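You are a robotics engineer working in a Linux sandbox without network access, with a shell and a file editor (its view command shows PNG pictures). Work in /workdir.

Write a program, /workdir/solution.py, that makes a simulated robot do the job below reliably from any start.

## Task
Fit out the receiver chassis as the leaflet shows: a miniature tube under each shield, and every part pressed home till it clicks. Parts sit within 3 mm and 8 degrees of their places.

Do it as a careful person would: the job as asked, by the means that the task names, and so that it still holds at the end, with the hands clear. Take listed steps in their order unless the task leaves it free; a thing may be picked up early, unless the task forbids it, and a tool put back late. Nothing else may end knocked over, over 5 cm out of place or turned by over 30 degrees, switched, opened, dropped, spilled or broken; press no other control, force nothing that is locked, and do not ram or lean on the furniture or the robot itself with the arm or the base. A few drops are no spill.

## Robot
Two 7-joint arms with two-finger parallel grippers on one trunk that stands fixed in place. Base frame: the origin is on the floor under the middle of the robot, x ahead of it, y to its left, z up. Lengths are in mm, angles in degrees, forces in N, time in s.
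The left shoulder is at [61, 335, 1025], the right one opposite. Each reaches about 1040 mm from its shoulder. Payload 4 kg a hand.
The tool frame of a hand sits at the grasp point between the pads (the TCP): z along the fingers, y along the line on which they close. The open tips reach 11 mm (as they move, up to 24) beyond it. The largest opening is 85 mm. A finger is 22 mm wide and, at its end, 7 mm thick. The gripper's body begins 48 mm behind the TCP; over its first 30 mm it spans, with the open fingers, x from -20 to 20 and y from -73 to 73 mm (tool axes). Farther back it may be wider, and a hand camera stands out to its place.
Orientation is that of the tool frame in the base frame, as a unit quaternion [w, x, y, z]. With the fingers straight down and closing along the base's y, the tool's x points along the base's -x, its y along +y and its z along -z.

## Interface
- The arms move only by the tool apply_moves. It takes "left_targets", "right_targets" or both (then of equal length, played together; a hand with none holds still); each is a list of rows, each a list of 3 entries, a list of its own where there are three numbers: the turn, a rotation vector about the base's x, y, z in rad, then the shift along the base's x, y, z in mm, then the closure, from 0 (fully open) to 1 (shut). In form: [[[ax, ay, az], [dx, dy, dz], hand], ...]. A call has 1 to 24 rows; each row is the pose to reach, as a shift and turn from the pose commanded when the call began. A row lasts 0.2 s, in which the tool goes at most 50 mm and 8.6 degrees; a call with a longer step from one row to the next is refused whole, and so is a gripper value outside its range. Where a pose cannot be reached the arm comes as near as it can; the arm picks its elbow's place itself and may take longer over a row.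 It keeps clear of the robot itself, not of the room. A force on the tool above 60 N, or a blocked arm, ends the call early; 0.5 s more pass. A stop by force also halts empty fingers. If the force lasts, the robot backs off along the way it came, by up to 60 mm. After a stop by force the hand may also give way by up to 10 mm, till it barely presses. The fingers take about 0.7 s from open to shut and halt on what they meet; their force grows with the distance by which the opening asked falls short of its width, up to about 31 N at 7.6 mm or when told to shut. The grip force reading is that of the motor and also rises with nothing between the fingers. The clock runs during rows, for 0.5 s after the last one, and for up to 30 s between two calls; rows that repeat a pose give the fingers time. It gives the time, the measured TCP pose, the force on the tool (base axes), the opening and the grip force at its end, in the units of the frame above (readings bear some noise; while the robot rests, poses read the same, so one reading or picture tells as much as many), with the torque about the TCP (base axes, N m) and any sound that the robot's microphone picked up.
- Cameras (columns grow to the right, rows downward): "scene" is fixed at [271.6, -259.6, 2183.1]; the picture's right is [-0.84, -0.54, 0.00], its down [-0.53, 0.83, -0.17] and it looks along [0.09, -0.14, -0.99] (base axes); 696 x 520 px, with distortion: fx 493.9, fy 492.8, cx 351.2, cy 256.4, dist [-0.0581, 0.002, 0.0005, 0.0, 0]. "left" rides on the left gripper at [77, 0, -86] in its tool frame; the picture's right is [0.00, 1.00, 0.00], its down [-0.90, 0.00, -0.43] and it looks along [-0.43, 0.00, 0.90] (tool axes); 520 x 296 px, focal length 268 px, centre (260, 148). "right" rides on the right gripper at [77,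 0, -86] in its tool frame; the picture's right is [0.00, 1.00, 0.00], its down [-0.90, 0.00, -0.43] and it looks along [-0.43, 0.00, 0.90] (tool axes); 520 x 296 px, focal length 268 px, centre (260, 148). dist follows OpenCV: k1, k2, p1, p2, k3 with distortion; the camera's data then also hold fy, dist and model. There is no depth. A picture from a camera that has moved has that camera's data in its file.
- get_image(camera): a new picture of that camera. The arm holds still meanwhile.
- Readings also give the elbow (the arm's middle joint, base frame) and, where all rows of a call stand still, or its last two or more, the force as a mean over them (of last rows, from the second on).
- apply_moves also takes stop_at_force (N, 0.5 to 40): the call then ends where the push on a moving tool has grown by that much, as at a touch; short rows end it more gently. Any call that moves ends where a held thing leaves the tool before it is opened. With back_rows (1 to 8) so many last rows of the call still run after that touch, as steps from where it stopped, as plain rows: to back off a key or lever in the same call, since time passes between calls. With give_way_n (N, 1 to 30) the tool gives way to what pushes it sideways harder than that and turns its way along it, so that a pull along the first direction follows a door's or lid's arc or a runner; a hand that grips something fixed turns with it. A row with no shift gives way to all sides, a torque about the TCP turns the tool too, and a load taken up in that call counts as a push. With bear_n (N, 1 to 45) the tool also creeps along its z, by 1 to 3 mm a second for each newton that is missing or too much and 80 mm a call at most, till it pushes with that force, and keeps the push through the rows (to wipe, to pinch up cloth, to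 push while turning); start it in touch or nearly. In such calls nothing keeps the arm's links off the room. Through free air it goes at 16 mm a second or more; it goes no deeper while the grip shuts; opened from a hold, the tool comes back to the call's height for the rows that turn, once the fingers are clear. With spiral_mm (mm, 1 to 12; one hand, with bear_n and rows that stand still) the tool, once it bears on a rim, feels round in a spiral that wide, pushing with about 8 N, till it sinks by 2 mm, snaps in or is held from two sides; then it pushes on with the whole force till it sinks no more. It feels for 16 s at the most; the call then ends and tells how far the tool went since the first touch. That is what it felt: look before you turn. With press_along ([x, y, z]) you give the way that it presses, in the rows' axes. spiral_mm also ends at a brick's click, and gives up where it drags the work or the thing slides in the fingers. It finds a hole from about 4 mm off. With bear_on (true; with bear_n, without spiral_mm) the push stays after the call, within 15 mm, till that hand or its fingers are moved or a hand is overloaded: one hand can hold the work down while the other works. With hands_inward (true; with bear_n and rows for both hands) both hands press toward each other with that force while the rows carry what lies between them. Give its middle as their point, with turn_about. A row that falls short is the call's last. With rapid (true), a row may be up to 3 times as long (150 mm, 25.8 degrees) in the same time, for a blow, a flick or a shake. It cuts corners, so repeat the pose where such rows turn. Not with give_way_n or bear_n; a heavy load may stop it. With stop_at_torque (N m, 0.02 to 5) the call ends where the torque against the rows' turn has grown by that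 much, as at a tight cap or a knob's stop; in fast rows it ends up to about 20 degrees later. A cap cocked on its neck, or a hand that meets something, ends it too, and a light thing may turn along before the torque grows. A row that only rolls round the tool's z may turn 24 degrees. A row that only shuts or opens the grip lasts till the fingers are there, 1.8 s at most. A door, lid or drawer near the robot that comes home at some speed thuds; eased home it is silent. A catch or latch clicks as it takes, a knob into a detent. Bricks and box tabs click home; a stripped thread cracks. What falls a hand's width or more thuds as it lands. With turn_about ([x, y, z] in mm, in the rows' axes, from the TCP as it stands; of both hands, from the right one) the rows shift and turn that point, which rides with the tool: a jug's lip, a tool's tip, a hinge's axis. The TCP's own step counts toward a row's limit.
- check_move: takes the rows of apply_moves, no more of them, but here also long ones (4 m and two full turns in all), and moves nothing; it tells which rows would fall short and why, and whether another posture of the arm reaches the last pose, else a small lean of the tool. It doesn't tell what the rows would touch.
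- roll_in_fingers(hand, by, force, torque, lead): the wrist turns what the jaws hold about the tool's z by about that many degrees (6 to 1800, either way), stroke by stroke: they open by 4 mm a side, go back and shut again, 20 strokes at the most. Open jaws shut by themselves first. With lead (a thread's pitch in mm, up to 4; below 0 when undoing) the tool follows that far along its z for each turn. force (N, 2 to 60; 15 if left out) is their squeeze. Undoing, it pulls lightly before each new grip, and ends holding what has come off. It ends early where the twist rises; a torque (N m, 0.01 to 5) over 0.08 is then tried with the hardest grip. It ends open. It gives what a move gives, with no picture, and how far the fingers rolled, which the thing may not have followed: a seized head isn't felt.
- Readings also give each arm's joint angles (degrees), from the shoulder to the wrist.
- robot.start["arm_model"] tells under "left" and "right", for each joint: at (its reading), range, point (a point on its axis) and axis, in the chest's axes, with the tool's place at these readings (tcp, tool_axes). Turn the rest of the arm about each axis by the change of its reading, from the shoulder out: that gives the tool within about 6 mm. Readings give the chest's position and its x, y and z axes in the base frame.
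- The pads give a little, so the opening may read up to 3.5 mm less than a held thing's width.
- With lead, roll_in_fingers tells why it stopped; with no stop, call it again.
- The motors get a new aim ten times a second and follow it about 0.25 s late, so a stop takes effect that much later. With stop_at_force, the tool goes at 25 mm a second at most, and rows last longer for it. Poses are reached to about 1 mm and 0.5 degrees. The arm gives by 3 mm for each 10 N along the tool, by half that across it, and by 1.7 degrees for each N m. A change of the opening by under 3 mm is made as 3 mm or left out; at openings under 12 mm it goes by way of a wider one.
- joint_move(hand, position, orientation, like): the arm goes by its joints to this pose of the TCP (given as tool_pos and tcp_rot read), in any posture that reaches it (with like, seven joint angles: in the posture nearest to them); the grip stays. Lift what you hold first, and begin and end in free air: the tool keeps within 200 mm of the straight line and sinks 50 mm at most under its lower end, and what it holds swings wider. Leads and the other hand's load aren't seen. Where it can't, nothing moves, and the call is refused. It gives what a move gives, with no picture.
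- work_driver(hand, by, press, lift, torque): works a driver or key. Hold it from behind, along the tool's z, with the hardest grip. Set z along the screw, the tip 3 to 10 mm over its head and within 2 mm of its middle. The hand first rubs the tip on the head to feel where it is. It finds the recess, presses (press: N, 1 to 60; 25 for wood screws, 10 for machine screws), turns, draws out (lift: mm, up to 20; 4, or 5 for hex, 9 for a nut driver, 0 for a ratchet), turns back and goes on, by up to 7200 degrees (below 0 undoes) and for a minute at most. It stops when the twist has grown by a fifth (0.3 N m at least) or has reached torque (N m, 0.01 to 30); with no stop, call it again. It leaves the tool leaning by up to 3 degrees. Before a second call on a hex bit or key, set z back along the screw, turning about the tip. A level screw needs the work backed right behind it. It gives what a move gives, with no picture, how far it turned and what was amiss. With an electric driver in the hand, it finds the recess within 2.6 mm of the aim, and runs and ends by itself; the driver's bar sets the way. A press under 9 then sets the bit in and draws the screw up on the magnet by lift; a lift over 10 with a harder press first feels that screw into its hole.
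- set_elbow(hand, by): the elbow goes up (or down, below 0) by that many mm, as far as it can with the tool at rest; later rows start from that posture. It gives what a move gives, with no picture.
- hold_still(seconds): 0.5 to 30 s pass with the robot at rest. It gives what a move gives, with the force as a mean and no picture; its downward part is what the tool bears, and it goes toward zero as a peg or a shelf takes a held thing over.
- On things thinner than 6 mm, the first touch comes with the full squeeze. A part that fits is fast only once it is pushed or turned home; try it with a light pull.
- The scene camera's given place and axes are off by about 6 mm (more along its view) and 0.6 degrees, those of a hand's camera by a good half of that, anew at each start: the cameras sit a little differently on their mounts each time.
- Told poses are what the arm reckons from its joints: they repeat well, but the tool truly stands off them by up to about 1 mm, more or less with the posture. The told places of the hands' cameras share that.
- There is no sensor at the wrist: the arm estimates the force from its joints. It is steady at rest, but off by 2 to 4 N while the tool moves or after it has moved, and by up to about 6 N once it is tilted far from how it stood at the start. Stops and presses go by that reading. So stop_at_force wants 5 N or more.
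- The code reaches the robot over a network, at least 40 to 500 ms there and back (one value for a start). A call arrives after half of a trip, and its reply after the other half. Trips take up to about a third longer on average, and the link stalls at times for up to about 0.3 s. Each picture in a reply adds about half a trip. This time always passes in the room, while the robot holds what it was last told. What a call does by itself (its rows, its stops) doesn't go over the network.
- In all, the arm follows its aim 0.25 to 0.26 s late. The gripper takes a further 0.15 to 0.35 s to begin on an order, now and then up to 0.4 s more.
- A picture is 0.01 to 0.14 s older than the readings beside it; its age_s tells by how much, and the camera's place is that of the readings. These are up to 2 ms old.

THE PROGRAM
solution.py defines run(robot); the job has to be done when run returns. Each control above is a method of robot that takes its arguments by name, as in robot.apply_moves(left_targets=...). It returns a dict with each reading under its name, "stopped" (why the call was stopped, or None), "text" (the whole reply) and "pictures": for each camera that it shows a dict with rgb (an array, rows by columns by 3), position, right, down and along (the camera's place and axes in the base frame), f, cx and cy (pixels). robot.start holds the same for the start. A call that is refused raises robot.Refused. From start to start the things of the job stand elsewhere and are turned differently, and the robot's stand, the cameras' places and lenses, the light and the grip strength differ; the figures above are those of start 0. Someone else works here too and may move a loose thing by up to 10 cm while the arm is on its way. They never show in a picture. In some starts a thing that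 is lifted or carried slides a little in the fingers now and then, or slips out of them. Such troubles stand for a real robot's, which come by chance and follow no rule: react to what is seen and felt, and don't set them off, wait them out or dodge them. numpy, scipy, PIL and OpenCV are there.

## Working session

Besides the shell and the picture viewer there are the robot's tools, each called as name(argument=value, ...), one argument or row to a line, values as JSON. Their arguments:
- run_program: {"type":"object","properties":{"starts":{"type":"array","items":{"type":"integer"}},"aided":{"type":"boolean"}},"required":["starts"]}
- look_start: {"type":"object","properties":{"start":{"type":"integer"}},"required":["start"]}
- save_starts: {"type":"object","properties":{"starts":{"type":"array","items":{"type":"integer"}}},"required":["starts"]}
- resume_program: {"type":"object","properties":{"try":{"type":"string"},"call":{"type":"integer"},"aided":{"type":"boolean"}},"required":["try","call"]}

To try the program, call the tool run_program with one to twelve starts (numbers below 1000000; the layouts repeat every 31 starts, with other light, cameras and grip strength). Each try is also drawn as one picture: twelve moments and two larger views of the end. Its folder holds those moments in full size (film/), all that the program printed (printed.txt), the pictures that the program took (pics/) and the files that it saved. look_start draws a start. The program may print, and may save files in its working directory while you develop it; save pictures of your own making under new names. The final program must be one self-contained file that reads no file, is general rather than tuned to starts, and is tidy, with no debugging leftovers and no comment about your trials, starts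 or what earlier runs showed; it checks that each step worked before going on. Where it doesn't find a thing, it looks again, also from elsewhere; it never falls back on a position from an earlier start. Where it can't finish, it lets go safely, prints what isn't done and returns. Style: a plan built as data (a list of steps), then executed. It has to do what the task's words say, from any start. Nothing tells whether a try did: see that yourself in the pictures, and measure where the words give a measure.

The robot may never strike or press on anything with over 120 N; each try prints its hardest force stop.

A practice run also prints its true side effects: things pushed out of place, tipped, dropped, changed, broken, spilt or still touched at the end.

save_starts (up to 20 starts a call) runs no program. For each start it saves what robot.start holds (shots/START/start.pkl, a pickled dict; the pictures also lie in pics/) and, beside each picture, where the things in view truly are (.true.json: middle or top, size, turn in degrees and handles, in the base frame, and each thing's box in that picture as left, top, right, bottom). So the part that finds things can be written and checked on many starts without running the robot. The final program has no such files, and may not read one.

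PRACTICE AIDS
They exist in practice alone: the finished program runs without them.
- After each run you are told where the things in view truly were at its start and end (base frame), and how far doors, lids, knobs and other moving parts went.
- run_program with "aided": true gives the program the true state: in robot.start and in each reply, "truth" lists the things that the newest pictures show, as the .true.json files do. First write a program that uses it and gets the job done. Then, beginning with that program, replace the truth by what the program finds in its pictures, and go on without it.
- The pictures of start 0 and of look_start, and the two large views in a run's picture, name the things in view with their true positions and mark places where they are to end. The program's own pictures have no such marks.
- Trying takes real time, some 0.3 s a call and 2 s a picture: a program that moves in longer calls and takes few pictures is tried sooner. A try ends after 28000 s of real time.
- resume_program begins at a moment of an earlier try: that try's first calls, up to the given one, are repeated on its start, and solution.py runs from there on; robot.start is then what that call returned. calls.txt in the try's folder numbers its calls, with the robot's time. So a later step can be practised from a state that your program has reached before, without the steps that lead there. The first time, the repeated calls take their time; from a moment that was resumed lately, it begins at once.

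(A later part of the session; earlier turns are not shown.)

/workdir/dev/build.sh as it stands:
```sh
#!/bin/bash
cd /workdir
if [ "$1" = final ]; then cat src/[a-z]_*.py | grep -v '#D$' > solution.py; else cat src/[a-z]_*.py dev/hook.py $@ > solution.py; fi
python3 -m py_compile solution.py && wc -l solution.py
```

```bash
cd /workdir && cat src/f_job.py dev/hook.py dev/e10.py
```

```text
# ---------------------------------------------------------------- the job

class Bench:
    """What is known of the work on the table, and the moves that get the job done."""
    ATTEMPTS = 8

    def __init__(self, robot):
        self.arms = [Arm(robot, 'right'), Arm(robot, 'left')]
        self.active = self.arms[0]
        self.chassis = Thing('chassis', CHASSIS, pose(FIRST_LOOK))
        self.fixtures = [self.chassis]
        self.things = [self.chassis, Thing('transformer', TRANSFORMER, pose(TRANSFORMER_AT), self.chassis)]
        self.loose = []
        self.mat = None

    @property
    def table(self):
        return self.chassis.position[2] - CHASSIS_HEIGHT

    @property
    def clicks(self):
        return sum(arm.clicks for arm in self.arms)

    def relief(self, without=None):
        return Relief([thing for thing in self.things if thing is not without], self.table)

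    # ------------------------------------------------------------ moving about

    def use(self, arm):
        """Sends the other arm to rest."""
        if self.active is not arm:
            self.travel(self.active, self.active.rest)
        self.active = arm

    def travel(self, arm, to):
        """Goes to a pose above everything in the way; where the posture has to change much, it does so high up."""
        relief, points = self.relief(arm.load), hand_points(max(arm.opening, 85 * (1 - arm.closure)))
        if arm.load:
            points = np.vstack([points, moved(arm.load.place, arm.load.kind.corners)])
        if np.any(abs(arm.posture(to) - arm.reading('joint angles')) > (80, 80, 35, 80, 80, 80, 130)):
            note('  swing', arm.reading('joint angles'), arm.posture(to))  #D
            arm.move(*relief.route(arm.pose, arm.drawn_in(arm.pose), points))
            arm.swing(arm.drawn_in(to), arm.posture(to))
        arm.move(*relief.route(arm.pose, to, points))

    def free_hand(self):
        """Sets down what the hand holds, or lets go of what it may be touching, and lifts it clear."""
        arm = self.active
        if arm.load:
            self.set_down(arm)
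        else:
            arm.grip(arm.opening + 8)
        arm.move(shifted(arm.pose, UP * max(self.table + 170 - arm.position[2], 0)))
        arm.set_opening(85)

    # ------------------------------------------------------------ finding the work

    def survey(self):
        """Finds the chassis and the racks, and calibrates each hand's camera on the way."""
        for arm in self.arms:
            arm.set_opening(85)
            arm.move(pose((480, np.clip(arm.position[1], -450, 450), max(arm.position[2], 1050)), arm.pose[:3, :3]))
            arm.swing(arm.rest, arm.posture(arm.rest))
        pictures = [self.find(self.active, self.chassis, 400)]
        for arm in self.arms:
            self.use(arm)
            pictures += self.calibrate(arm)
            beside = self.chassis.pose @ pose((10, 260 * arm.sign, RACK_HEIGHT - CHASSIS_HEIGHT))
            rack = Thing('rack', RACKS[arm.side], beside)
            parts = [Thing(name, KINDS[name], pose(slot), rack) for name, slot in zip(PACKING[arm.side], SLOTS)]
            self.fixtures.append(rack)
            self.things += [rack, *parts]
            self.loose += parts
            pictures.append(self.find(arm, rack, 310))
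        self.mat = Mat(pictures, self.things, self.table)

    def find(self, arm, fixture, distance):
        """Looks for the chassis or a rack, also from other places; returns the picture that showed it."""
        believed = fixture.pose
        for offset in ((0, 0, 0), (0, -120, 0), (0, 120, 0), (60, 0, 0), (-80, 0, 0)):
            self.travel(arm, arm.viewing(fixture.position + offset, distance, 0, 25))
            picture = arm.look()
            for rise in (0, -15, 15):
                fixture.pose, score = search(picture, fixture.kind, believed[:3, 3] + offset + UP * rise)
                seen, = fit([picture], {fixture: (10, 10, 10, 0, 0, 5)}, self.things, (6, 4, 3, 2))
                note('find', fixture.name, score, seen, fixture.position, yaw_of(fixture.pose))  #D
                if score > 0.3 and seen > 0.55:
                    return picture
            fixture.pose = believed
        raise Setback(f'the {fixture.name} is nowhere to be seen')

    def calibrate(self, arm):
        """Fits the camera's mount to views of the chassis from several sides, then to the open fingers."""
        first = arm is self.arms[0]
        views = (((0, 0), 40, 25), ((0, 0), 10, 8), ((0, 0), 0, 42), ((0, -100), -35, 25)) if first else (
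            ((10, 150), 15, 25), ((10, 100), -20, 42), ((0, 40), -55, 25), ((0, 100), -25, 10))
        pictures = []
        for at, yaw, tilt in views:
            arm.move(arm.viewing(moved(self.chassis.pose, (*at, 0)), 270, yaw, tilt))
            pictures.append(arm.look())
        known, free = self.chassis.position.copy(), {self.chassis: (10, 10, 10, 0, 0, 3)}
        seen, = fit(pictures, free, self.things, (14, 10, 6, 4, 3, 2, 2), calibrate=arm)
        if seen < 0.6:
            raise Setback(f'the {arm.side} camera does not show the chassis clearly')
        pads = Thing('pads', open_pads(arm.opening), arm.pose)
        blend = copy(pictures[-1])
        blend.rgb, blend.load = np.mean([picture.rgb for picture in pictures], axis=0), pads
        shown, = fit([blend], {pads: (3, 3, 3, 0, 0, 0)}, [], (7, 5, 3, 2, 2))
        note('calibrate', seen, shown, inverse(arm.pose) @ pads.pose[:, 3])  #D
        if shown > 0.6:
            arm.mount = inverse(pads.pose) @ arm.pose @ arm.mount
        fit(pictures, free, self.things)
        if not first:
            arm.bias = known - self.chassis.position
            self.chassis.pose = shifted(self.chassis.pose, arm.bias)
        note('chassis', self.chassis.position, yaw_of(self.chassis.pose), arm.bias)  #D
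        return pictures

    def confirm(self, arm, picture, fixture):
        """Trims the pose of the chassis or a rack to a close picture, or looks for it anew."""
        seen, = fit([picture], {fixture: (3.5, 3.5, 1.5, 0, 0, 0.4)}, self.things, (12, 6, 4, 3, 2))
        note('  confirm', fixture.name, seen)  #D
        if seen < 0.4:
            self.find(arm, fixture, 340)
            raise Setback(f'the {fixture.name} was not where it had been')

    # ------------------------------------------------------------ finding a part again

    def pictures_of(self, point):
        """Four pictures of a point, from easy poses and from sides as different as can be."""
        views = {arm: [arm.viewing(point, 280, yaw, tilt) for yaw in (0, -30, 30, -60, 60, -90, 90) for tilt in (25, 12, 0, 35, 45)]
                 for arm in self.arms}
        views = {arm: [tool for tool in tools if arm.strain(tool) < 2] for arm, tools in views.items()}
        arm = max(views, key=lambda arm: len(views[arm]) + 5 * (arm is self.active))
        self.use(arm)
        arm.set_opening(85)
        pictures = []
        for _ in range(min(4, len(views[arm]))):
            def novelty(tool):
                return min((length((tool @ arm.mount)[:3, 3] - picture.eye) for picture in pictures), default=0)

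            self.travel(arm, max(views[arm], key=novelty))
            pictures.append(arm.look())
        return pictures

    def seek(self, part, goal):
        """Looks for a part where it was last known, then wherever the pictures hint at it, then all over the table."""
        ground = Relief([Thing('top', Kind([(fixture.kind.shape[0][0] * (0.97, 0.97, 1), HIDES)]), fixture.pose)
                         for fixture in self.fixtures], self.table)
        hunt, point, examined = Hunt(part, self.things, self.mat, ground), part.middle, []
        likely = [part.pose] * int(part.on is not None) + [shifted(goal.pose, UP * height) for height in (0, 3, 6)]
        elsewhere = sorted(box_points((600, 780), (-460, 140), (0, 0), 200), key=lambda spot: abs(spot[1] - point[1]))
        part.on, part.place = None, pose()
        for _ in range(8):
            examined.append(np.r_[point[:2], ground.heights(point) + 20])
            for picture in self.pictures_of(examined[-1]):
                hunt.add(picture)
                keep(self, picture, 'seek', part)  #D
            matches = hunt.matches(box_points((490, 870), (-680, 320), (0, 0), 6), likely)
            note('seek', part.name, examined[-1], *[x for score, thing in matches[:3] for x in (score, thing.middle, thing.pose[:3, 2])])  #D
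            hints = [thing for score, thing in matches if score > 0.05 and min(length((examined - thing.middle)[:, :2])) > 60]
            score, best = matches[0]
            if score > 0.15 and best not in hints:
                part.pose = best.pose
                judge(self, part)  #D
                return
            point = hints[0].middle if hints else elsewhere.pop(0)
        part.pose = pose(examined[0])
        raise Setback(f'the {part.name} is nowhere to be seen')

    def stand_up(self, part):
        grasp = best_grasp(self.arms, fallen_holds(part), [part.pose], part.kind.width + 10, self.relief(part))
        note('stand up', part.name, grasp.arm.side, grasp.cost, grasp.hold[:3, 2], (part.pose @ grasp.hold)[:3, 2])  #D
        self.use(grasp.arm)
        self.pick(part, grasp)
        self.set_down(grasp.arm)

    def set_down(self, arm):
        opening = arm.load.kind.width + 10
        tool = best_rest(arm, opening, self.relief(arm.load), self.mat)
        self.travel(arm, shifted(tool, UP * 20))
        stopped = arm.follow(shifted(tool, -8 * UP), pace=3, stop_at_force=6)
        note('  down', bool(stopped), arm.position - tool[:3, 3], arm.reading('joint angles'))  #D
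        self.let_go(arm, opening)

    # ------------------------------------------------------------ one part

    def mount(self, name, at):
        """Brings a part to its place and presses it till it clicks; after a setback it finds the part and tries again."""
        goal = Thing(name, KINDS[name], pose(at), self.chassis)
        part = min((part for part in self.loose if part.name == name), key=lambda part: length(part.position - goal.position))
        due, reason = self.clicks + 1, None
        for _ in range(self.ATTEMPTS):
            try:
                if reason:
                    self.free_hand()
                    self.seek(part, goal)
                if not part.stands:
                    self.stand_up(part)
                    reason = f'the {name} does not stay upright'
                    continue
                if self.clicks < due or length(part.position - goal.position) > 5:
                    grasp = self.take(part, goal)
                    due = self.clicks + 1
                    self.put(grasp.arm, part, goal, due)
                    self.let_go(grasp.arm, grasp.opening)
                part.on, part.place = self.chassis, goal.place
                if self.clicks < due:
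                    self.press_on_top(part, due)
                self.loose.remove(part)
                return
            except Setback as setback:
                reason = str(setback)
                note('SETBACK', name, reason)  #D
        raise Setback(reason)

    def take(self, part, goal):
        """Looks at a standing part from close by and picks it up in a way that also suits its place."""
        kind = part.kind
        grasp = best_grasp(self.arms, upright_holds(kind), (part.pose, goal.pose), kind.width + 7, self.relief(part))
        arm = grasp.arm
        self.use(arm)
        arm.set_opening(grasp.opening + 20)
        self.travel(arm, shifted(part.pose @ grasp.hold, UP * (kind.top - kind.grips[0] + 50)))
        picture = arm.look()
        before = part.position.copy()  #D
        if part.on:
            self.confirm(arm, picture, part.on)
        middle = part.position.copy()  #D
        seen, = fit([picture], {part: (2, 2, 0, 0, 0, 0)}, self.things, (4, 3, 2) if part.on else (8, 5, 3, 2))
        note('take', part.name, arm.side, middle - before, seen, part.position - middle, arm.reading('joint angles'))  #D
        keep(self, picture, 'look', part)  #D
        if seen < 0.25:
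            raise Setback(f'the {part.name} is not where it was')
        self.pick(part, grasp)
        return grasp

    def pick(self, part, grasp):
        arm, kind, tool = grasp.arm, part.kind, part.pose @ grasp.hold
        above = shifted(tool, UP * (moved(part.pose, kind.corners)[:, 2].max() + 31 - tool[2, 3]))
        arm.set_opening(grasp.opening)
        if part.stands:
            arm.move(above, pace=20)
        else:
            self.travel(arm, above)
        arm.move(tool, pace=5, stop_at_force=8)
        arm.grip(0)
        note('  gripped', arm.position - tool[:3, 3], arm.opening, arm.reading('grip_force'), arm.force)  #D
        if not -2.5 < arm.opening - kind.width < (2.5 if part.stands else 7):
            raise Setback(f'the fingers did not close on the {part.name}')
        part.attach(arm)
        part.place[1, 3] = 0
        arm.load = part
        arm.move(shifted(arm.pose, UP * (min(kind.travel, 20) + 6)), pace=6)

    def put(self, arm, part, goal, due):
        kind = part.kind

        def above(height):
            return shifted(goal.pose @ inverse(part.place), UP * height)

        def height():
            return part.position[2] - goal.position[2]

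        self.travel(arm, above(kind.travel + 20))
        picture = arm.look()
        before = goal.position.copy()  #D
        self.confirm(arm, picture, self.chassis)
        note('  hover', goal.position - before, arm.opening, arm.reading('joint angles'))  #D
        keep(self, picture, 'hover', part)  #D
        arm.move(above(kind.travel + 11), pace=5)
        free = arm.force
        stopped = arm.follow(above(kind.travel + 3), pace=3, stop_at_force=6)
        note('  aimed', part.position - goal.position, free)  #D
        if not stopped:
            stopped = arm.follow(above(-1), pace=2 if kind.travel < 20 else 4, stop_at_force=6)
        note('  in', bool(stopped), part.position - goal.position, arm.force - free, self.clicks >= due)  #D
        self.press(arm, free, due, height() + 3)
        note('  home', part.position - goal.position, arm.force - free, self.clicks >= due)  #D
        if self.clicks < due and height() > 4:
            raise Setback(f'the {part.name} does not go in')

    def press(self, arm, free, due, depth):
        """Pushes down, by depth at most, until it clicks; then eases off. The arm tends to spring outward under load."""
        start, pushed, trim = arm.position, np.zeros(3), np.zeros(3)
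        outward = unit((start - arm.shoulder) * (1, 1, 0))
        for _ in range(16):
            load, gone = arm.force - free, arm.position - start
            if self.clicks >= due or load[2] > 26 or -gone[2] > depth:
                break
            trim += (0.1 * load - 0.4 * gone) * (1, 1, 0)
            aim = trim + UP * (pushed[2] - 3) - 0.33 * outward * (gone[2] - pushed[2] + 2)
            stopped, pushed = arm.nudge(aim - pushed), aim
            note('    press', arm.position - start, arm.force - free, trim[:2], self.clicks >= due, arm.opening)  #D
            if stopped:
                return
        arm.nudge(arm.position - start - pushed + UP / 2, rows=3)

    def let_go(self, arm, opening):
        arm.unload()
        arm.grip(opening)
        arm.move(shifted(arm.pose, UP * 35), pace=12)

    def press_on_top(self, part, due):
        """Presses a part that stands in its place home with the shut fingertips."""
        grasp = best_grasp([self.active], pressing_holds(part.kind), [part.pose], 0, self.relief(part))
        arm, tool = grasp.arm, part.pose @ grasp.hold
        self.travel(arm, shifted(tool, UP * 35))
        arm.grip(0)
        arm.move(shifted(tool, UP * 14), pace=8)
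        free = arm.force
        stopped = arm.follow(shifted(tool, -2 * UP), pace=3, stop_at_force=6)
        note('  top', bool(stopped), arm.position - tool[:3, 3], arm.force - free)  #D
        self.press(arm, free, due, arm.position[2] - tool[2, 3] + 4)
        note('  topped', arm.position - tool[:3, 3], self.clicks >= due)  #D
        arm.move(shifted(arm.pose, UP * 25), pace=12)
        if self.clicks < due:
            raise Setback(f'the {part.name} does not click')

    def withdraw(self):
        self.free_hand()
        self.travel(self.active, self.active.rest)


def run(robot):
    bench, steps = Bench(robot), list(PLAN)
    try:
        bench.survey()
        while steps:
            bench.mount(*steps[0])
            steps.pop(0)
    except Setback as setback:
        print(f'Stopped: {setback}. Not mounted: {", ".join(name for name, _ in steps)}.')
    try:
        bench.withdraw()
    except Setback as setback:
        print(f'The hand is not at rest: {setback}.')
    if bench.clicks < len(PLAN) - len(steps):
        print('A part that had clicked has come loose again.')

import pickle as _pk
_n = [0]
def _f(x):
    if isinstance(x, np.ndarray): return '[' + ' '.join('%.1f' % v for v in x.ravel()) + ']'
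    if isinstance(x, (float, np.floating)): return '%.2f' % x
    return str(x)
def note(*a):
    with open('log.txt', 'a') as o: o.write(' '.join(_f(x) for x in a) + '\n')
    if not str(a[0]).startswith('    '):
        with open('calls.log', 'a') as o: o.write('# ' + ' '.join(str(x) for x in a[:3] if not isinstance(x, np.ndarray)) + '\n')
def keep(bench, picture, tag, part):
    _n[0] += 1
    d = dict(f=picture.focal, centre=picture.centre, rgb=np.uint8(picture.rgb), tool=picture.tool, opening=picture.opening, mount=picture.arm.mount, side=picture.arm.side,
             things=[(t.name, t.pose) for t in bench.things], part=bench.things.index(part) if part in bench.things else None,
             load=bench.things.index(picture.load) if picture.load in bench.things else None, truth=getattr(picture.arm, 'truth', None))
    _pk.dump(d, open('k%03d_%s_%s.pkl' % (_n[0], tag, part.name.replace(' ', '') if part else ''), 'wb'))
    if bench.mat is not None and tag == 'seek': _pk.dump(bench.mat.free, open('mat.pk', 'wb'))
_known = []
TN = {'capacitor':'capacitor','tall tube':'tall','short tube':'short','black tube':'black','red tube':'red metal','miniature tube':'miniature','shield':'shield','red can':'red coil','yellow can':'yellow','green can':'green','knob':'knob'}
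def _things(tr): return (tr.get('things', []) if isinstance(tr, dict) else tr) or []
def judge(bench, part):
    c = moved(part.pose, UP * (part.kind.top - part.kind.plug) / 2)
    same = [t for t in _things(getattr(bench.active, 'truth', None)) if TN[part.name] in t['name']]
    if same:
        t = min(same, key=lambda t: length(c - t['centre']))
        note('  judged', c - t['centre'], 'tilt', np.degrees(np.arccos(np.clip(part.pose[2, 2], -1, 1))), 'true', t.get('tilt'))
def log_call(arm, arguments):
    o = {k: v for k, v in arguments.items() if not k.endswith('targets')}; r = arm.reply['stopped']
    n = len(arguments.get(arm.side + '_targets', ()))
    with open('calls.log', 'a') as f:
        f.write('%s t=%s n=%d %s p=%s op=%s F=%s j=%s %s %s\n' % (arm.side[0], arm.reply['time'], n, o if n else 'JOINT', arm.position.round(1), arm.opening, arm.force, arm.reading('joint angles').round(), r, arm.reply.get('heard')))
        for t in _things(arm.reply.get('truth')):
            n, c, tilt = t['name'], np.array(t['centre'], float), t.get('tilt', 0)
            same = [k for k in _known if k[0] == n]
            if not same or min(length(k[1] - c) + abs(k[2] - tilt) for k in same) > 1.8:
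                f.write('      T %s c=%s tilt=%s yaw=%s rel=%s\n' % (n, c, tilt, t.get('yaw'), moved(inverse(arm.pose), c).round(1))); _known.append((n, c, tilt))
    if (r and 'as much as was asked' not in r) or arm.reply.get('heard') not in (None, 'snap'): note('      !!', arm.reply['time'], r, arm.reply.get('heard'))
# deliberate drops on the way, recovered by the program itself; goes on after a part is given up
_put = Bench.put
_plan = dict(drop=False)
def _dropping(self, arm, part, goal, due):
    if not _plan['drop']: return _put(self, arm, part, goal, due)
    _plan['drop'] = False; rng = _plan['rng']; kind = part.kind
    to = shifted(goal.pose @ inverse(part.place), UP * (kind.travel + 20))
    points = np.vstack([hand_points(arm.opening), moved(part.place, kind.corners)])
    a, b, _ = self.relief(part).route(arm.pose, to, points)
    f = rng.uniform(0, 0.9)
    def at(f): return pose(a[:3, 3] + f * (b[:3, 3] - a[:3, 3]), turn(f * turn_vector(b[:3, :3] @ a[:3, :3].T)) @ a[:3, :3])
    arm.move(a, at(f))
    arm.set_opening(kind.width + 8); arm.load = None
    arm.move(at(min(1, f + 0.3)), pace=rng.uniform(10, 40)); part.attach(None)
    raise Setback('DROPPED')
Bench.put = _dropping
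def run(robot):
    bench = Bench(robot); bench.survey(); out = []
    seed = int(abs(robot.start['left_tool_pos'][0] * 10 + robot.start['right_tool_pos'][1] * 70)); _plan['rng'] = np.random.default_rng(seed)
    for i, (name, at) in enumerate(PLAN):
        _plan['drop'] = dropped = (i + seed) % EVERY == 0
        try:
            bench.mount(name, at)
            if dropped: out.append(name[:5] + '+')
        except Setback as setback:
            out.append(name[:5] + ' FAIL ' + str(setback)[:40]); note('FAIL', name, setback)
            try: bench.free_hand()
            except Setback as s: note('FAIL2', s); break
            for p in list(bench.loose):
                if p.name == name and p.on is None: bench.loose.remove(p)
    bench.withdraw(); print(' '.join(out), bench.clicks)
EVERY = 3
```

```bash
cd /workdir && cat dev/l9.py dev/l2.py dev/ds.py dev/off.py; ls runs; ls dev
```

```text
exec(open('/workdir/dev/l2.py').read().split("if __name__=='__main__':\n    from")[0].replace("def one(k)","def one_(k)"))
exec(os.environ.get('SET',''))
def one(k):
    c,kind,things,V,G=setup(k); nw=len(c['wide']); t0=time.time(); P=POSES[k][0]
    if P is None or k in (12,34,58): return '%2d'%k
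    h=Hunt(Thing(c['name'],kind,P),things,None,G); h.maps=dict(V); ref=moved(P,UP*kind.top/2)
    ch=[t for t in things if t.name=='chassis'][0]
    M=h.matches(box_points((490,870),(-680,320),(0,0),6),[ch.pose@pose(np.array(PLAN[c['i']][1])+UP*z) for z in (0,3,6)])
    s,t=M[0]; d=length(t.middle-ref); ang=np.degrees(np.arccos(np.clip(t.pose[:3,2]@P[:3,2],-1,1)))
    right=[s for s,t in M if length(t.middle-ref)<12]; wrong=[s for s,t in M if length(t.middle-ref)>40]
    return '%2d %-6s %5.2f %5.2f d%.0f a%.0f %.0fs%s'%(k,c['name'][:6],max(right,default=-1),max(wrong,default=-1),d,ang,time.time()-t0,'' if d<6 and ang<12 and s>.15 else ' ***')
from multiprocessing import Pool
cv2.setNumThreads(1)
for i,r in enumerate(Pool(2).map(one,range(71),1)): print('%-44s'%r,end='\n' if i%3==2 else '')
exec(open('/workdir/dev/ds.py').read().split("if __name__")[0])
exec(os.environ.get('SET',''))
C=cases()
def mat_of(d):
    ks=sorted(glob.glob(d+'/k*.pkl')); _,things,_=loadk(ks[0]); mounts={}
    for f in ks:
        p=pickle.load(open(f,'rb')); mounts.setdefault(p['side'],p['mount'])
        if len(mounts)==2: break
    pics=[]
    for f in sorted(glob.glob(d+'/pics/0*.json'))[3:14]:
        j=json.load(open(f)); arm=FA(); cam=pose(j['position'],Rotation.from_matrix(np.c_[j['right'],j['down'],j['along']]).as_matrix())
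        arm.pose=cam@inverse(arm.mount); arm.opening=85; arm.mount=mounts['left' if 'left' in f else 'right']
        pics.append(Picture(dict(j,rgb=cv2.imread(f[:-4]+'png')[:,:,::-1]),arm))
    return Mat(pics,things,740)
def ground_of(things):
    return Relief([Thing(t.name,Kind([(block(*(t.kind.shape[0][0].max(0)[:2]-3),0),None)]),t.pose) for t in things if t.name in('rack','chassis')],740)
def cen(kind,P): return moved(P,(0,0,(kind.top-kind.plug)/2))
def tilt(P): return np.degrees(np.arccos(np.clip(P[2,2],-1,1)))
def draw(pic,kind,P,S=1.5,R=90):
    im=cv2.resize(np.uint8(pic.rgb[:,:,::-1]),None,fx=S,fy=S,interpolation=cv2.INTER_CUBIC)
    px=lambda p:np.int32(np.round((pic.pixels(moved(P,p))+.5)*S-.5))
    for pts,_ in kind.shape: cv2.polylines(im,[cv2.convexHull(px(pts))],True,(0,255,255),1)
    cv2.circle(im,tuple(px([[0,0,kind.top]])[0].tolist()),3,(0,0,255),-1)
    c=px([[0,0,kind.top/2]])[0]; return cv2.getRectSubPix(im,(2*R,2*R),(float(c[0]),float(c[1])))
KNOB={5:(586,-36),12:(602,-165),17:(585,-22),23:(602,-75),34:(602,-75),40:(600,-385),47:(598,-345),51:(599,-206),58:(602,-165),70:None}
try: POSES=pickle.load(open('/workdir/dev/poses0.pk','rb'))
except Exception: POSES={}
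def setup(k):
    c=C[k]; kind=KINDS[c['name']]; L=[loadk(f) for f in c['wide']+c['near']]
    things=L[0][1]
    if POSES:   # earlier drops at their fitted poses in place of the rough ghosts
        d=pickle.load(open(c['wide'][0],'rb'))
        things=[t for t in things if not (t.name in KINDS and abs(t.position[2]-743)<.01)]
        things+=[Thing(C[j]['name'],KINDS[C[j]['name']],POSES[j][0]) for j in range(k) if C[j]['dir']==c['dir'] and j in POSES and POSES[j][0] is not None]
    else: things=[t for t in things if not (t.name in KINDS and abs(t.position[2]-743)<.01)]
    mf=c['dir']+'/mat.pk'
    if not os.path.exists(mf): pickle.dump(mat_of(c['dir']).free,open(mf,'wb'))
    mat=Mat([],[],740); mat.free=pickle.load(open(mf,'rb')); V=[(l[0],evidence(l[0],things,mat)) for l in L]
    return c,kind,things,V,ground_of(things)
def seeded(k):
    c,kind,things,V,G=setup(k); tr=c['truth']; m=tr['centre'] if tr else KNOB[k]
    if m is None: return '%d none'%k,np.zeros((180,180,3),np.uint8),None,0
    r=8 if tr else 25
    s2,P2=locate(V,G,kind,box_points((m[0]-r,m[0]+r),(m[1]-r,m[1]+r),(0,0),3))[0]
    txt='%2d %-9s n%d %.2f %s tilt %.0f/%s'%(k,c['name'][:9],len(c['near']),s2,np.round(cen(kind,P2)-tr['centre'],1) if tr else cen(kind,P2).round(),tilt(P2),tr and tr['tilt'])
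    im=draw(V[len(c['wide']) if c['near'] else 0][0],kind,P2); cv2.putText(im,'%d'%k,(2,12),0,0.42,(0,255,255),1)
    return txt,im,P2,s2
def one(k):
    c,kind,things,V,G=setup(k); nw=len(c['wide']); t0=time.time()
    M=locate(V[:nw],G,kind,box_points((490,870),(-680,300),(0,0),6))
    t1=time.time(); tr=c['truth']; D=[]
    for s,P in M:
        if all(length(cen(kind,P)-cen(kind,Q))>25 for _,Q in D): D.append((s,P))
    ref=tr['centre'] if tr else cen(kind,POSES[k][0]) if POSES[k][0] is not None else np.zeros(3)
    rank=[i for i,(s,P) in enumerate(D) if length(cen(kind,P)-ref)<15]
    m=cen(kind,D[rank[0]][1]) if rank else ref
    s2,P2=locate(V,G,kind,box_points((m[0]-30,m[0]+30),(m[1]-30,m[1]+30),(0,0),4))[0]
    ang=np.degrees(np.arccos(np.clip(P2[:3,2]@POSES[k][0][:3,2],-1,1))) if POSES[k][0] is not None else -1
    txt='%2d %-6s %s %s|n%d %.2f d%.0f a%.0f t%s'%(k,c['name'][:6],' '.join('%.2f'%s for s,_ in D[:2]),rank[:1],len(V)-nw,s2,length(cen(kind,P2)-ref),ang,tr and tr['tilt'])
    txt+=' ' if length(cen(kind,P2)-ref)<5 and ang<12 else ' ***'
    im=draw(V[nw if c['near'] else 0][0],kind,P2); cv2.putText(im,'%d'%k,(2,12),0,0.42,(0,255,255),1)
    return txt,im,P2,s2
if __name__=='__main__':
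    from multiprocessing import Pool
    cv2.setNumThreads(1)
    ks=list(map(int,sys.argv[2:])) or range(len(C))
    R=Pool(2).map(globals()[sys.argv[1]],ks,1)
    for i,r in enumerate(R): print('%-58s'%r[0],end='\n' if i%2 else '')
    mosaic([r[1] for r in R],10); pickle.dump({k:r[2:] for k,r in zip(ks,R)},open('/workdir/dev/poses.pk','wb'))
exec(open('/workdir/dev/off.py').read())
import ast
def cases(pattern='runs/016_*'):
    out=[]
    for d in sorted(glob.glob('/workdir/'+pattern)):
        for l in open(d+'/log.txt'):
            m=re.match(r'drop (\d+) (.*?) \[(.*?)\] (.*)',l)
            if m:
                i=int(m.group(1)); out.append(dict(dir=d,i=i,name=m.group(2),spot=np.array([float(x) for x in m.group(3).split()]),truth=ast.literal_eval(m.group(4)),
                    wide=sorted(glob.glob(d+'/k*_wide%02d_*'%i)),near=sorted(glob.glob(d+'/k*_near%02d_*'%i))))
    return out
if __name__=='__main__':
    C=cases(); ims=[]
    for k,c in enumerate(C):
        if not c['near']: continue
        im=pickle.load(open(c['near'][0],'rb'))['rgb'][58:238,170:350,::-1].copy()
        t=c['truth']; cv2.putText(im,'%d %s %s'%(k,c['name'][:6],'%d/%d'%(t['tilt'],t['yaw']) if t else '?'),(2,12),0,0.42,(0,255,255),1); ims.append(im)
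    print(len(C),len(ims)); mosaic(ims,10)
import sys,glob,pickle,time,re
for f in sorted(glob.glob('/workdir/src/[a-z]_*.py')): exec(compile(open(f).read(),f,'exec'))
np.set_printoptions(precision=2,suppress=True,linewidth=200)
CAMR=np.array([[0,1,0],[-.9026,0,-.4305],[-.4305,0,.9026]]).T
class FA:
    def __init__(s): s.mount=pose([76.8,0,-85.2],Rotation.from_matrix(CAMR).as_matrix()); s.load=None; s.m0=s.mount.copy()
    def err(s): d=inverse(s.m0)@s.mount; return np.r_[d[:3,3],turn_vector(d[:3,:3])]
def loadpic(f,arm):
    p=pickle.load(open(f,'rb')); arm.pose=pose(p['tcp'],p['R']); arm.opening=p['open']; return Picture(p,arm)
def p4(t): return np.r_[t.position,yaw_of(t.pose)]
def overlay(pic,wanted,things,S=2,reach=2,fingers=False):
    im=cv2.resize(np.uint8(pic.rgb[:,:,::-1]),None,fx=S,fy=S,interpolation=cv2.INTER_CUBIC)
    things=wanted+[t for t in things if t not in wanted]
    if fingers:
        for t,pts,px,mix in pic.paint(things)[1]:
            if t is None: cv2.polylines(im,[np.int32(np.round((px+.5)*S-.5))],True,(255,128,0),1)
    o,P,N,M=pic.outlines(wanted,things)
    if len(o):
        g=pic.edges(P,N,M,reach)
        for q,k in zip(pic.pixels(P),g):
            cv2.circle(im,tuple(np.round((q+.5)*S-.5).astype(int).tolist()),1,(0,255,0) if abs(k)<1 else (0,255,255) if np.isfinite(k) else (0,0,255),-1)
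    return im
def mosaic(ims,cols,out='/workdir/v/a.png'):
    ims=list(ims)
    while len(ims)%cols: ims.append(ims[0]*0)
    cv2.imwrite(out,np.vstack([np.hstack(ims[i:i+cols]) for i in range(0,len(ims),cols)]))
def packed(side,rack):
    return [Thing(n,KINDS[n],rack.pose@pose((x,y,0))) for x,row in zip(RACK_ROWS,PACKING[side]) for y,n in zip((25,-25),row) if n]
def loadk(f):
    d=pickle.load(open(f,'rb')); arm=FA(); arm.mount=d['mount']; arm.pose=d['tool']; arm.opening=d['opening']; arm.side=d['side']
    K=dict(KINDS,chassis=CHASSIS,transformer=TRANSFORMER)
    things=[Thing(n,RACKS['left' if p[1,3]>-160 else 'right'] if n=='rack' else K[n],p) for n,p in d['things']]
    arm.load=things[d['load']] if d['load'] is not None else None
    pic=Picture(dict(rgb=d['rgb'],f=d.get('f') or focal(f,d['side']),cx=260,cy=148),arm)
    if 'centre' in d: pic.centre=d['centre']
    return pic,things,(things[d['part']] if d['part'] is not None else None)
import json,os
def focal(f,side):
    return json.load(open(sorted(glob.glob(os.path.dirname(f)+'/pics/*%s*.json'%side))[0]))['f']
002_start1
004_start0
005_start0
006_start0
007_start0
008_start0
009_start32
009_start33
009_start34
009_start35
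009_start36
009_start37
009_start38
009_start39
009_start40
009_start41
009_start42
009_start43
010_start32
011_start32
012_start44
012_start45
012_start46
012_start47
012_start48
012_start49
012_start50
012_start51
012_start52
012_start53
012_start54
012_start55
013_start50
014_start0
014_start1
015_start56
015_start57
015_start58
015_start59
015_start60
015_start61
015_start62
015_start63
015_start64
015_start65
015_start66
015_start67
016_start10
016_start11
016_start12
016_start13
016_start2
016_start3
016_start4
016_start5
016_start6
016_start7
016_start8
016_start9
ba.py
base.py
build.sh
ds.py
e1.py
e10.py
e2.py
e3.py
e4.py
e5.py
e6.py
e7.py
e8.py
e9.py
fit009.pk
hook.py
kin.py
l1.py
l2.py
l3.py
l4.py
l5.py
l6.py
l7.py
l8.py
l9.py
leaf.py
off.py
poses.pk
poses0.pk
samples.npy
slides.py
summ.py
t1.py
t10.py
t11.py
t12.py
t13.py
t2.py
t3.py
t4.py
t5.py
t6.py
t7.py
t8.py
t9.py
tri.py
view.py
```

```bash
cd /workdir && export OMP_NUM_THREADS=1 OPENBLAS_NUM_THREADS=1 && for r in 0 0.2; do echo RING=$r; SET="RING=$r" python3 dev/l9.py | tr '\n' ' ' | grep -oE '[0-9]+ [a-z]+ ?[a-z]* +-?[0-9.]+ +-?[0-9.]+ d[0-9]+ a[0-9]+ [0-9]+s \*\*\*'; done; dev/build.sh
```

```text
RING=0
15 shield -1.00 -0.17 d28 a107 5s ***
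16 red ca -1.00  0.15 d181 a114 4s ***
26 miniat -1.00  0.62 d178 a90 4s ***
28 yellow -1.00  0.31 d137 a90 3s ***
44 shield  0.09 -0.16 d32 a90 4s ***
59 capaci  0.72 -0.52 d7 a3 5s ***
63 shield -1.00  0.31 d405 a25 3s ***
67 miniat -1.00  0.58 d291 a53 3s ***
RING=0.2
2 miniat  0.45 -0.34 d6 a25 4s ***
10 shield  0.68 -0.20 d2 a180 4s ***
15 shield -1.00 -0.17 d32 a111 4s ***
16 red ca -1.00  0.16 d184 a160 3s ***
26 miniat -1.00  0.59 d177 a90 4s ***
28 yellow -1.00  0.31 d135 a135 3s ***
44 shield -1.00 -0.16 d32 a90 4s ***
63 shield -1.00  0.32 d404 a25 3s ***
67 miniat -1.00  0.57 d317 a90 3s ***
1265 solution.py
```

run_program(
  starts=[68,69,70,71],
  aided=true,
)

```text
start 68: the program ran to its end; ended at 601 s after 396 calls; force stops 0; side effects: none; picture: runs/017_start68/film.png
truly, at the start (base frame, mm): filter capacitor middle [808.0, -415.0, 784.0], turned -92.0 degrees; tall glass tube middle [766.0, 137.0, 793.0], turned -83.0 degrees; short glass tube middle [806.0, -465.0, 782.0], turned -92.0 degrees; black metal tube middle [772.0, 87.0, 776.0], turned -83.0 degrees; red metal tube middle [720.0, 81.0, 776.0], turned -83.0 degrees; miniature tube middle [611.0, 118.0, 775.0], turned -83.0 degrees; tube shield middle [617.0, 68.0, 783.0], turned -83.0 degrees; miniature tube middle [668.0, 75.0, 775.0], turned -83.0 degrees; tube shield middle [662.0, 124.0, 783.0], turned -83.0 degrees; miniature tube middle [650.0, -460.0, 775.0], turned -92.0 degrees; tube shield middle [652.0, -410.0, 783.0], turned -92.0 degrees; miniature tube middle [704.0, -412.0, 775.0], turned -92.0 degrees; tube shield middle [702.0, -462.0, 783.0], turned -92.0 degrees; red coil can middle [756.0, -413.0, 777.0], turned -92.0 degrees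; yellow coil can middle [714.0, 131.0, 777.0], turned -83.0 degrees; green coil can middle [754.0, -463.0, 777.0], turned -92.0 degrees
truly, at the end (base frame, mm): filter capacitor middle [712.0, -113.0, 821.0], turned -90.0 degrees; tall glass tube middle [712.0, -160.0, 830.0], turned -91.0 degrees; short glass tube middle [712.0, -207.0, 819.0], turned -90.0 degrees; black metal tube middle [712.0, -253.0, 813.0], turned -90.0 degrees; red metal tube middle [712.0, -299.0, 813.0], turned -90.0 degrees; miniature tube middle [656.0, -121.0, 815.0], turned -90.0 degrees; tube shield middle [656.0, -33.0, 816.0], turned -89.0 degrees; miniature tube middle [656.0, -33.0, 815.0], turned -90.0 degrees; tube shield middle [656.0, -121.0, 816.0], turned -90.0 degrees; miniature tube middle [656.0, -297.0, 815.0], turned -89.0 degrees; tube shield middle [656.0, -209.0, 816.0], turned -89.0 degrees; miniature tube middle [656.0, -209.0, 815.0], turned -90.0 degrees; tube shield middle [656.0, -297.0, 816.0], turned -90.0 degrees; red coil can middle [656.0, -77.0, 813.0], turned -89.0 degrees; yellow coil can middle [656.0, -165.0, 813.0], turned -89.0 degrees; green coil can middle [656.0, -253.0, 813.0], turned -89.0 degrees

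start 69: the program ran to its end; ended at 624 s after 399 calls; force stops 0; side effects: none; picture: runs/017_start69/film.png
truly, at the start (base frame, mm): filter capacitor middle [774.0, -400.0, 784.0], turned -78.0 degrees; tall glass tube middle [758.0, 100.0, 793.0], turned -100.0 degrees; short glass tube middle [785.0, -449.0, 782.0], turned -78.0 degrees; black metal tube middle [750.0, 51.0, 776.0], turned -100.0 degrees; red metal tube middle [698.0, 59.0, 776.0], turned -100.0 degrees; miniature tube middle [604.0, 126.0, 775.0], turned -100.0 degrees; tube shield middle [596.0, 77.0, 783.0], turned -100.0 degrees; miniature tube middle [647.0, 68.0, 775.0], turned -100.0 degrees; tube shield middle [655.0, 117.0, 783.0], turned -100.0 degrees; miniature tube middle [633.0, -482.0, 775.0], turned -78.0 degrees; tube shield middle [622.0, -434.0, 783.0], turned -78.0 degrees; miniature tube middle [673.0, -422.0, 775.0], turned -78.0 degrees; tube shield middle [684.0, -471.0, 783.0], turned -78.0 degrees; red coil can middle [724.0, -411.0, 777.0], turned -78.0 degrees; yellow coil can middle [707.0, 109.0, 777.0], turned -100.0 degrees; green coil can middle [734.0, -460.0, 777.0], turned -78.0 degrees
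truly, at the end (base frame, mm): filter capacitor middle [712.0, -113.0, 821.0], turned -91.0 degrees; tall glass tube middle [712.0, -160.0, 830.0], turned -90.0 degrees; short glass tube middle [712.0, -207.0, 819.0], turned -89.0 degrees; black metal tube middle [712.0, -253.0, 813.0], turned -90.0 degrees; red metal tube middle [712.0, -299.0, 813.0], turned -90.0 degrees; miniature tube middle [656.0, -121.0, 815.0], turned -90.0 degrees; tube shield middle [656.0, -33.0, 816.0], turned -89.0 degrees; miniature tube middle [656.0, -33.0, 815.0], turned -90.0 degrees; tube shield middle [656.0, -121.0, 816.0], turned -90.0 degrees; miniature tube middle [656.0, -297.0, 815.0], turned -90.0 degrees; tube shield middle [656.0, -209.0, 816.0], turned -90.0 degrees; miniature tube middle [656.0, -209.0, 815.0], turned -90.0 degrees; tube shield middle [656.0, -297.0, 816.0], turned -90.0 degrees; red coil can middle [656.0, -77.0, 813.0], turned -90.0 degrees; yellow coil can middle [656.0, -165.0, 813.0], turned -90.0 degrees; green coil can middle [656.0, -253.0, 813.0], turned -90.0 degrees

start 70: the program ran to its end; ended at 670 s after 426 calls; force stops 0; side effects: none; picture: runs/017_start70/film.png
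truly, at the start (base frame, mm): filter capacitor middle [747.0, -397.0, 784.0], turned -79.0 degrees; tall glass tube middle [806.0, 132.0, 793.0], turned -87.0 degrees; short glass tube middle [757.0, -446.0, 782.0], turned -79.0 degrees; black metal tube middle [808.0, 82.0, 776.0], turned -87.0 degrees; red metal tube middle [756.0, 80.0, 776.0], turned -87.0 degrees; miniature tube middle [650.0, 125.0, 775.0], turned -87.0 degrees; tube shield middle [652.0, 75.0, 783.0], turned -87.0 degrees; miniature tube middle [704.0, 77.0, 775.0], turned -87.0 degrees; tube shield middle [702.0, 127.0, 783.0], turned -87.0 degrees; miniature tube middle [604.0, -476.0, 775.0], turned -79.0 degrees; tube shield middle [594.0, -427.0, 783.0], turned -79.0 degrees; miniature tube middle [645.0, -417.0, 775.0], turned -79.0 degrees; tube shield middle [655.0, -466.0, 783.0], turned -79.0 degrees; red coil can middle [696.0, -407.0, 777.0], turned -79.0 degrees; yellow coil can middle [754.0, 129.0, 777.0], turned -87.0 degrees; green coil can middle [706.0, -456.0, 777.0], turned -79.0 degrees
truly, at the end (base frame, mm): filter capacitor middle [712.0, -113.0, 821.0], turned -90.0 degrees; tall glass tube middle [712.0, -160.0, 830.0], turned -76.0 degrees; short glass tube middle [712.0, -207.0, 819.0], turned -90.0 degrees; black metal tube middle [712.0, -253.0, 813.0], turned -90.0 degrees; red metal tube middle [712.0, -299.0, 813.0], turned -90.0 degrees; miniature tube middle [656.0, -121.0, 815.0], turned -90.0 degrees; tube shield middle [656.0, -33.0, 816.0], turned -89.0 degrees; miniature tube middle [656.0, -33.0, 815.0], turned -89.0 degrees; tube shield middle [656.0, -121.0, 816.0], turned -89.0 degrees; miniature tube middle [656.0, -297.0, 815.0], turned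 -90.0 degrees; tube shield middle [656.0, -209.0, 816.0], turned -89.0 degrees; miniature tube middle [656.0, -209.0, 815.0], turned -90.0 degrees; tube shield middle [656.0, -297.0, 816.0], turned -89.0 degrees; red coil can middle [656.0, -77.0, 813.0], turned -89.0 degrees; yellow coil can middle [656.0, -165.0, 813.0], turned -89.0 degrees; green coil can middle [656.0, -253.0, 813.0], turned -89.0 degrees

start 71: the program ran to its end; ended at 701 s after 429 calls; force stops 0; side effects: none; picture: runs/017_start71/film.png
truly, at the start (base frame, mm): filter capacitor middle [759.0, -377.0, 784.0], turned -90.0 degrees; tall glass tube middle [807.0, 115.0, 793.0], turned -92.0 degrees; short glass tube middle [759.0, -427.0, 782.0], turned -90.0 degrees; black metal tube middle [805.0, 65.0, 776.0], turned -92.0 degrees; red metal tube middle [753.0, 66.0, 776.0], turned -92.0 degrees; miniature tube middle [651.0, 119.0, 775.0], turned -92.0 degrees; tube shield middle [649.0, 69.0, 783.0], turned -92.0 degrees; miniature tube middle [701.0, 68.0, 775.0], turned -92.0 degrees; tube shield middle [703.0, 118.0, 783.0], turned -92.0 degrees; miniature tube middle [603.0, -425.0, 775.0], turned -90.0 degrees; tube shield middle [603.0, -376.0, 783.0], turned -90.0 degrees; miniature tube middle [655.0, -376.0, 775.0], turned -90.0 degrees; tube shield middle [655.0, -426.0, 783.0], turned -90.0 degrees; red coil can middle [707.0, -376.0, 777.0], turned -90.0 degrees; yellow coil can middle [755.0, 116.0, 777.0], turned -92.0 degrees; green coil can middle [707.0, -426.0, 777.0], turned -90.0 degrees
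truly, at the end (base frame, mm): filter capacitor middle [712.0, -113.0, 821.0], turned -90.0 degrees; tall glass tube middle [712.0, -160.0, 830.0], turned -115.0 degrees; short glass tube middle [712.0, -207.0, 819.0], turned -90.0 degrees; black metal tube middle [712.0, -253.0, 813.0], turned -90.0 degrees; red metal tube middle [712.0, -299.0, 813.0], turned -90.0 degrees; miniature tube middle [656.0, -121.0, 815.0], turned -89.0 degrees; tube shield middle [656.0, -33.0, 816.0], turned -89.0 degrees; miniature tube middle [656.0, -33.0, 815.0], turned -90.0 degrees; tube shield middle [656.0, -121.0, 816.0], turned -90.0 degrees; miniature tube middle [656.0, -297.0, 815.0], turned -90.0 degrees; tube shield middle [656.0, -209.0, 816.0], turned -90.0 degrees; miniature tube middle [656.0, -209.0, 815.0], turned -90.0 degrees; tube shield middle [656.0, -297.0, 816.0], turned -91.0 degrees; red coil can middle [656.0, -77.0, 813.0], turned -90.0 degrees; yellow coil can middle [656.0, -165.0, 813.0], turned -89.0 degrees; green coil can middle [656.0, -253.0, 813.0], turned -90.0 degrees
```

```bash
cd /workdir && for s in 68 69 70 71; do echo == $s; grep -nE 'SETBACK|swing|seek|judged|stand up|!!|top' runs/017_start$s/log.txt | cut -c1-220; done; sed -n '/take tall/,/take short/p' runs/017_start70/log.txt | cut -c1-200
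```

```text
== 68
8:  swing [-54.8 7.0 -40.9 105.7 -2.2 45.0 16.3] [-14.4 57.8 0.0 45.7 -22.4 62.9 61.4]
73:  swing [-52.2 6.9 -37.7 105.3 -3.2 45.2 17.0] [27.4 47.3 0.0 69.2 10.9 51.6 -40.8]
== 69
74:  swing [-52.8 6.7 -38.2 105.8 -3.4 44.8 17.4] [26.8 43.9 0.0 76.2 6.3 45.7 -21.4]
== 70
8:  swing [-52.1 6.5 -37.5 106.3 -3.9 44.3 17.7] [-11.3 54.4 0.0 50.6 -14.3 68.7 67.5]
26:  swing [16.8 68.1 -22.1 48.4 -8.1 26.6 41.3] [-0.1 42.4 0.0 93.2 107.6 -34.8 -70.5]
27:SETBACK tall tube the right arm refused a move: it found no way there; nothing moved
30:  swing [-54.4 7.6 -40.7 105.5 -1.8 44.3 16.4] [18.2 33.8 0.0 87.8 13.2 35.3 -27.5]
31:  swing [17.8 55.3 27.7 42.4 -22.5 85.9 -89.4] [25.3 28.6 0.0 119.5 -60.8 -20.3 40.7]
32:  swing [46.5 31.1 31.1 120.0 -12.7 -9.4 -11.8] [40.9 57.6 0.0 55.5 44.6 81.2 -113.9]
33:seek tall tube [700.3 179.5 759.6] 0.30 [696.1 178.4 795.6] [0.0 -0.0 1.0] 0.21 [696.2 179.7 792.5] [0.0 0.0 -1.0] -0.05 [803.2 266.9 756.5] [1.0 0.3 -0.0]
34:  judged [-4.9 -0.6 -0.4] tilt 0.00 true 0
35:  swing [39.0 57.8 -2.8 55.4 47.2 81.5 -114.4] [-17.1 4.0 0.0 107.3 -10.1 45.1 22.8]
== 71
25:  swing [13.4 67.3 -30.5 53.6 14.8 22.0 21.2] [0.2 42.0 0.0 93.6 107.3 -34.0 -71.2]
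26:SETBACK tall tube the right arm refused a move: it found no way there; nothing moved
29:  swing [14.6 58.1 -36.6 64.8 16.2 23.6 22.4] [-17.1 4.0 0.0 107.3 -10.1 45.1 22.8]
30:  swing [-54.0 6.9 -39.7 105.8 -3.0 44.7 17.1] [18.1 34.0 0.0 87.6 13.2 35.1 -27.3]
31:  swing [57.8 62.0 44.7 58.2 7.4 70.6 -94.7] [0.6 29.3 0.0 118.2 68.1 -22.0 -44.9]
32:seek tall tube [699.8 179.9 760.4] 0.42 [698.3 179.6 796.4] [0.0 -0.0 1.0] 0.18 [698.9 179.5 794.7] [0.0 0.0 -1.0] -0.04 [860.6 263.7 757.3] [1.0 0.1 0.0]
33:  judged [-1.7 -0.4 0.4] tilt 0.00 true 0
34:  swing [17.5 31.0 25.0 118.3 73.9 -34.6 -54.4] [11.5 35.5 0.0 91.6 -11.2 23.5 18.0]
take tall tube right [4.1 -4.2 0.2] 0.75 [0.1 -0.1 0.0] [17.8 63.3 -20.8 47.0 -8.3 31.9 38.6]
  gripped [0.3 -0.4 -0.2] 34.90 [28.9] [-1.4 2.0 0.5]
  swing [16.8 68.1 -22.1 48.4 -8.1 26.6 41.3] [-0.1 42.4 0.0 93.2 107.6 -34.8 -70.5]
SETBACK tall tube the right arm refused a move: it found no way there; nothing moved
  rest 0.89 [694.6 170.7 820.1]
  down True [0.3 -0.4 1.7] [18.1 63.4 -27.1 67.4 -5.7 14.0 42.7]
  swing [-54.4 7.6 -40.7 105.5 -1.8 44.3 16.4] [18.2 33.8 0.0 87.8 13.2 35.3 -27.5]
  swing [17.8 55.3 27.7 42.4 -22.5 85.9 -89.4] [25.3 28.6 0.0 119.5 -60.8 -20.3 40.7]
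  swing [46.5 31.1 31.1 120.0 -12.7 -9.4 -11.8] [40.9 57.6 0.0 55.5 44.6 81.2 -113.9]
seek tall tube [700.3 179.5 759.6] 0.30 [696.1 178.4 795.6] [0.0 -0.0 1.0] 0.21 [696.2 179.7 792.5] [0.0 0.0 -1.0] -0.05 [803.2 266.9 756.5] [1.0 0.3 -0.0]
  judged [-4.9 -0.6 -0.4] tilt 0.00 true 0
  swing [39.0 57.8 -2.8 55.4 47.2 81.5 -114.4] [-17.1 4.0 0.0 107.3 -10.1 45.1 22.8]
take tall tube right [0.0 0.0 0.0] 0.61 [3.2 -0.1 -0.0] [32.0 57.5 -13.5 49.0 9.7 44.6 4.1]
  gripped [0.1 -0.4 0.2] 34.90 [29.8] [-0.6 1.5 2.7]
  confirm chassis 0.98
  hover [0.5 -0.2 -0.0] 34.90 [-11.3 46.8 -29.6 79.0 0.9 36.0 44.3]
  aimed [0.0 0.3 14.6] [-0.1 2.2 -2.1]
  in True [-0.5 -0.0 10.4] [-0.1 -2.7 1.0] False
    press [-0.6 -0.3 -4.8] [1.1 -3.3 -0.1] [-0.0 -0.3] False 34.90
    press [0.1 -0.2 -6.2] [-0.8 -3.3 1.2] [0.3 -0.5] False 34.90
    press [-0.2 -0.5 -8.8] [-0.5 -2.9 1.3] [0.2 -0.7] False 34.90
    press [-0.3 -0.6 -9.0] [-1.9 -2.9 6.2] [0.2 -0.8] False 34.90
    press [-0.5 -0.7 -9.0] [-1.1 -2.4 8.1] [0.2 -0.9] False 34.90
    press [-0.5 -0.8 -9.1] [-2.5 -3.0 12.2] [0.3 -0.8] False 34.90
    press [-0.7 -0.8 -9.2] [-2.5 -3.1 15.6] [0.2 -0.8] False 34.90
    press [-1.3 -1.4 -10.3] [-2.3 -3.7 17.2] [0.2 -0.8] True 34.90
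  home [-1.2 -1.3 0.3] [0.4 -1.8 0.0] True
  confirm rack 0.98
take short tube right [-0.1 -0.5 0.5] 0.84 [-0.2 -0.1 -0.0] [-29.9 64.0 -32.4 40.7 4.5 73.5 76.8]
```

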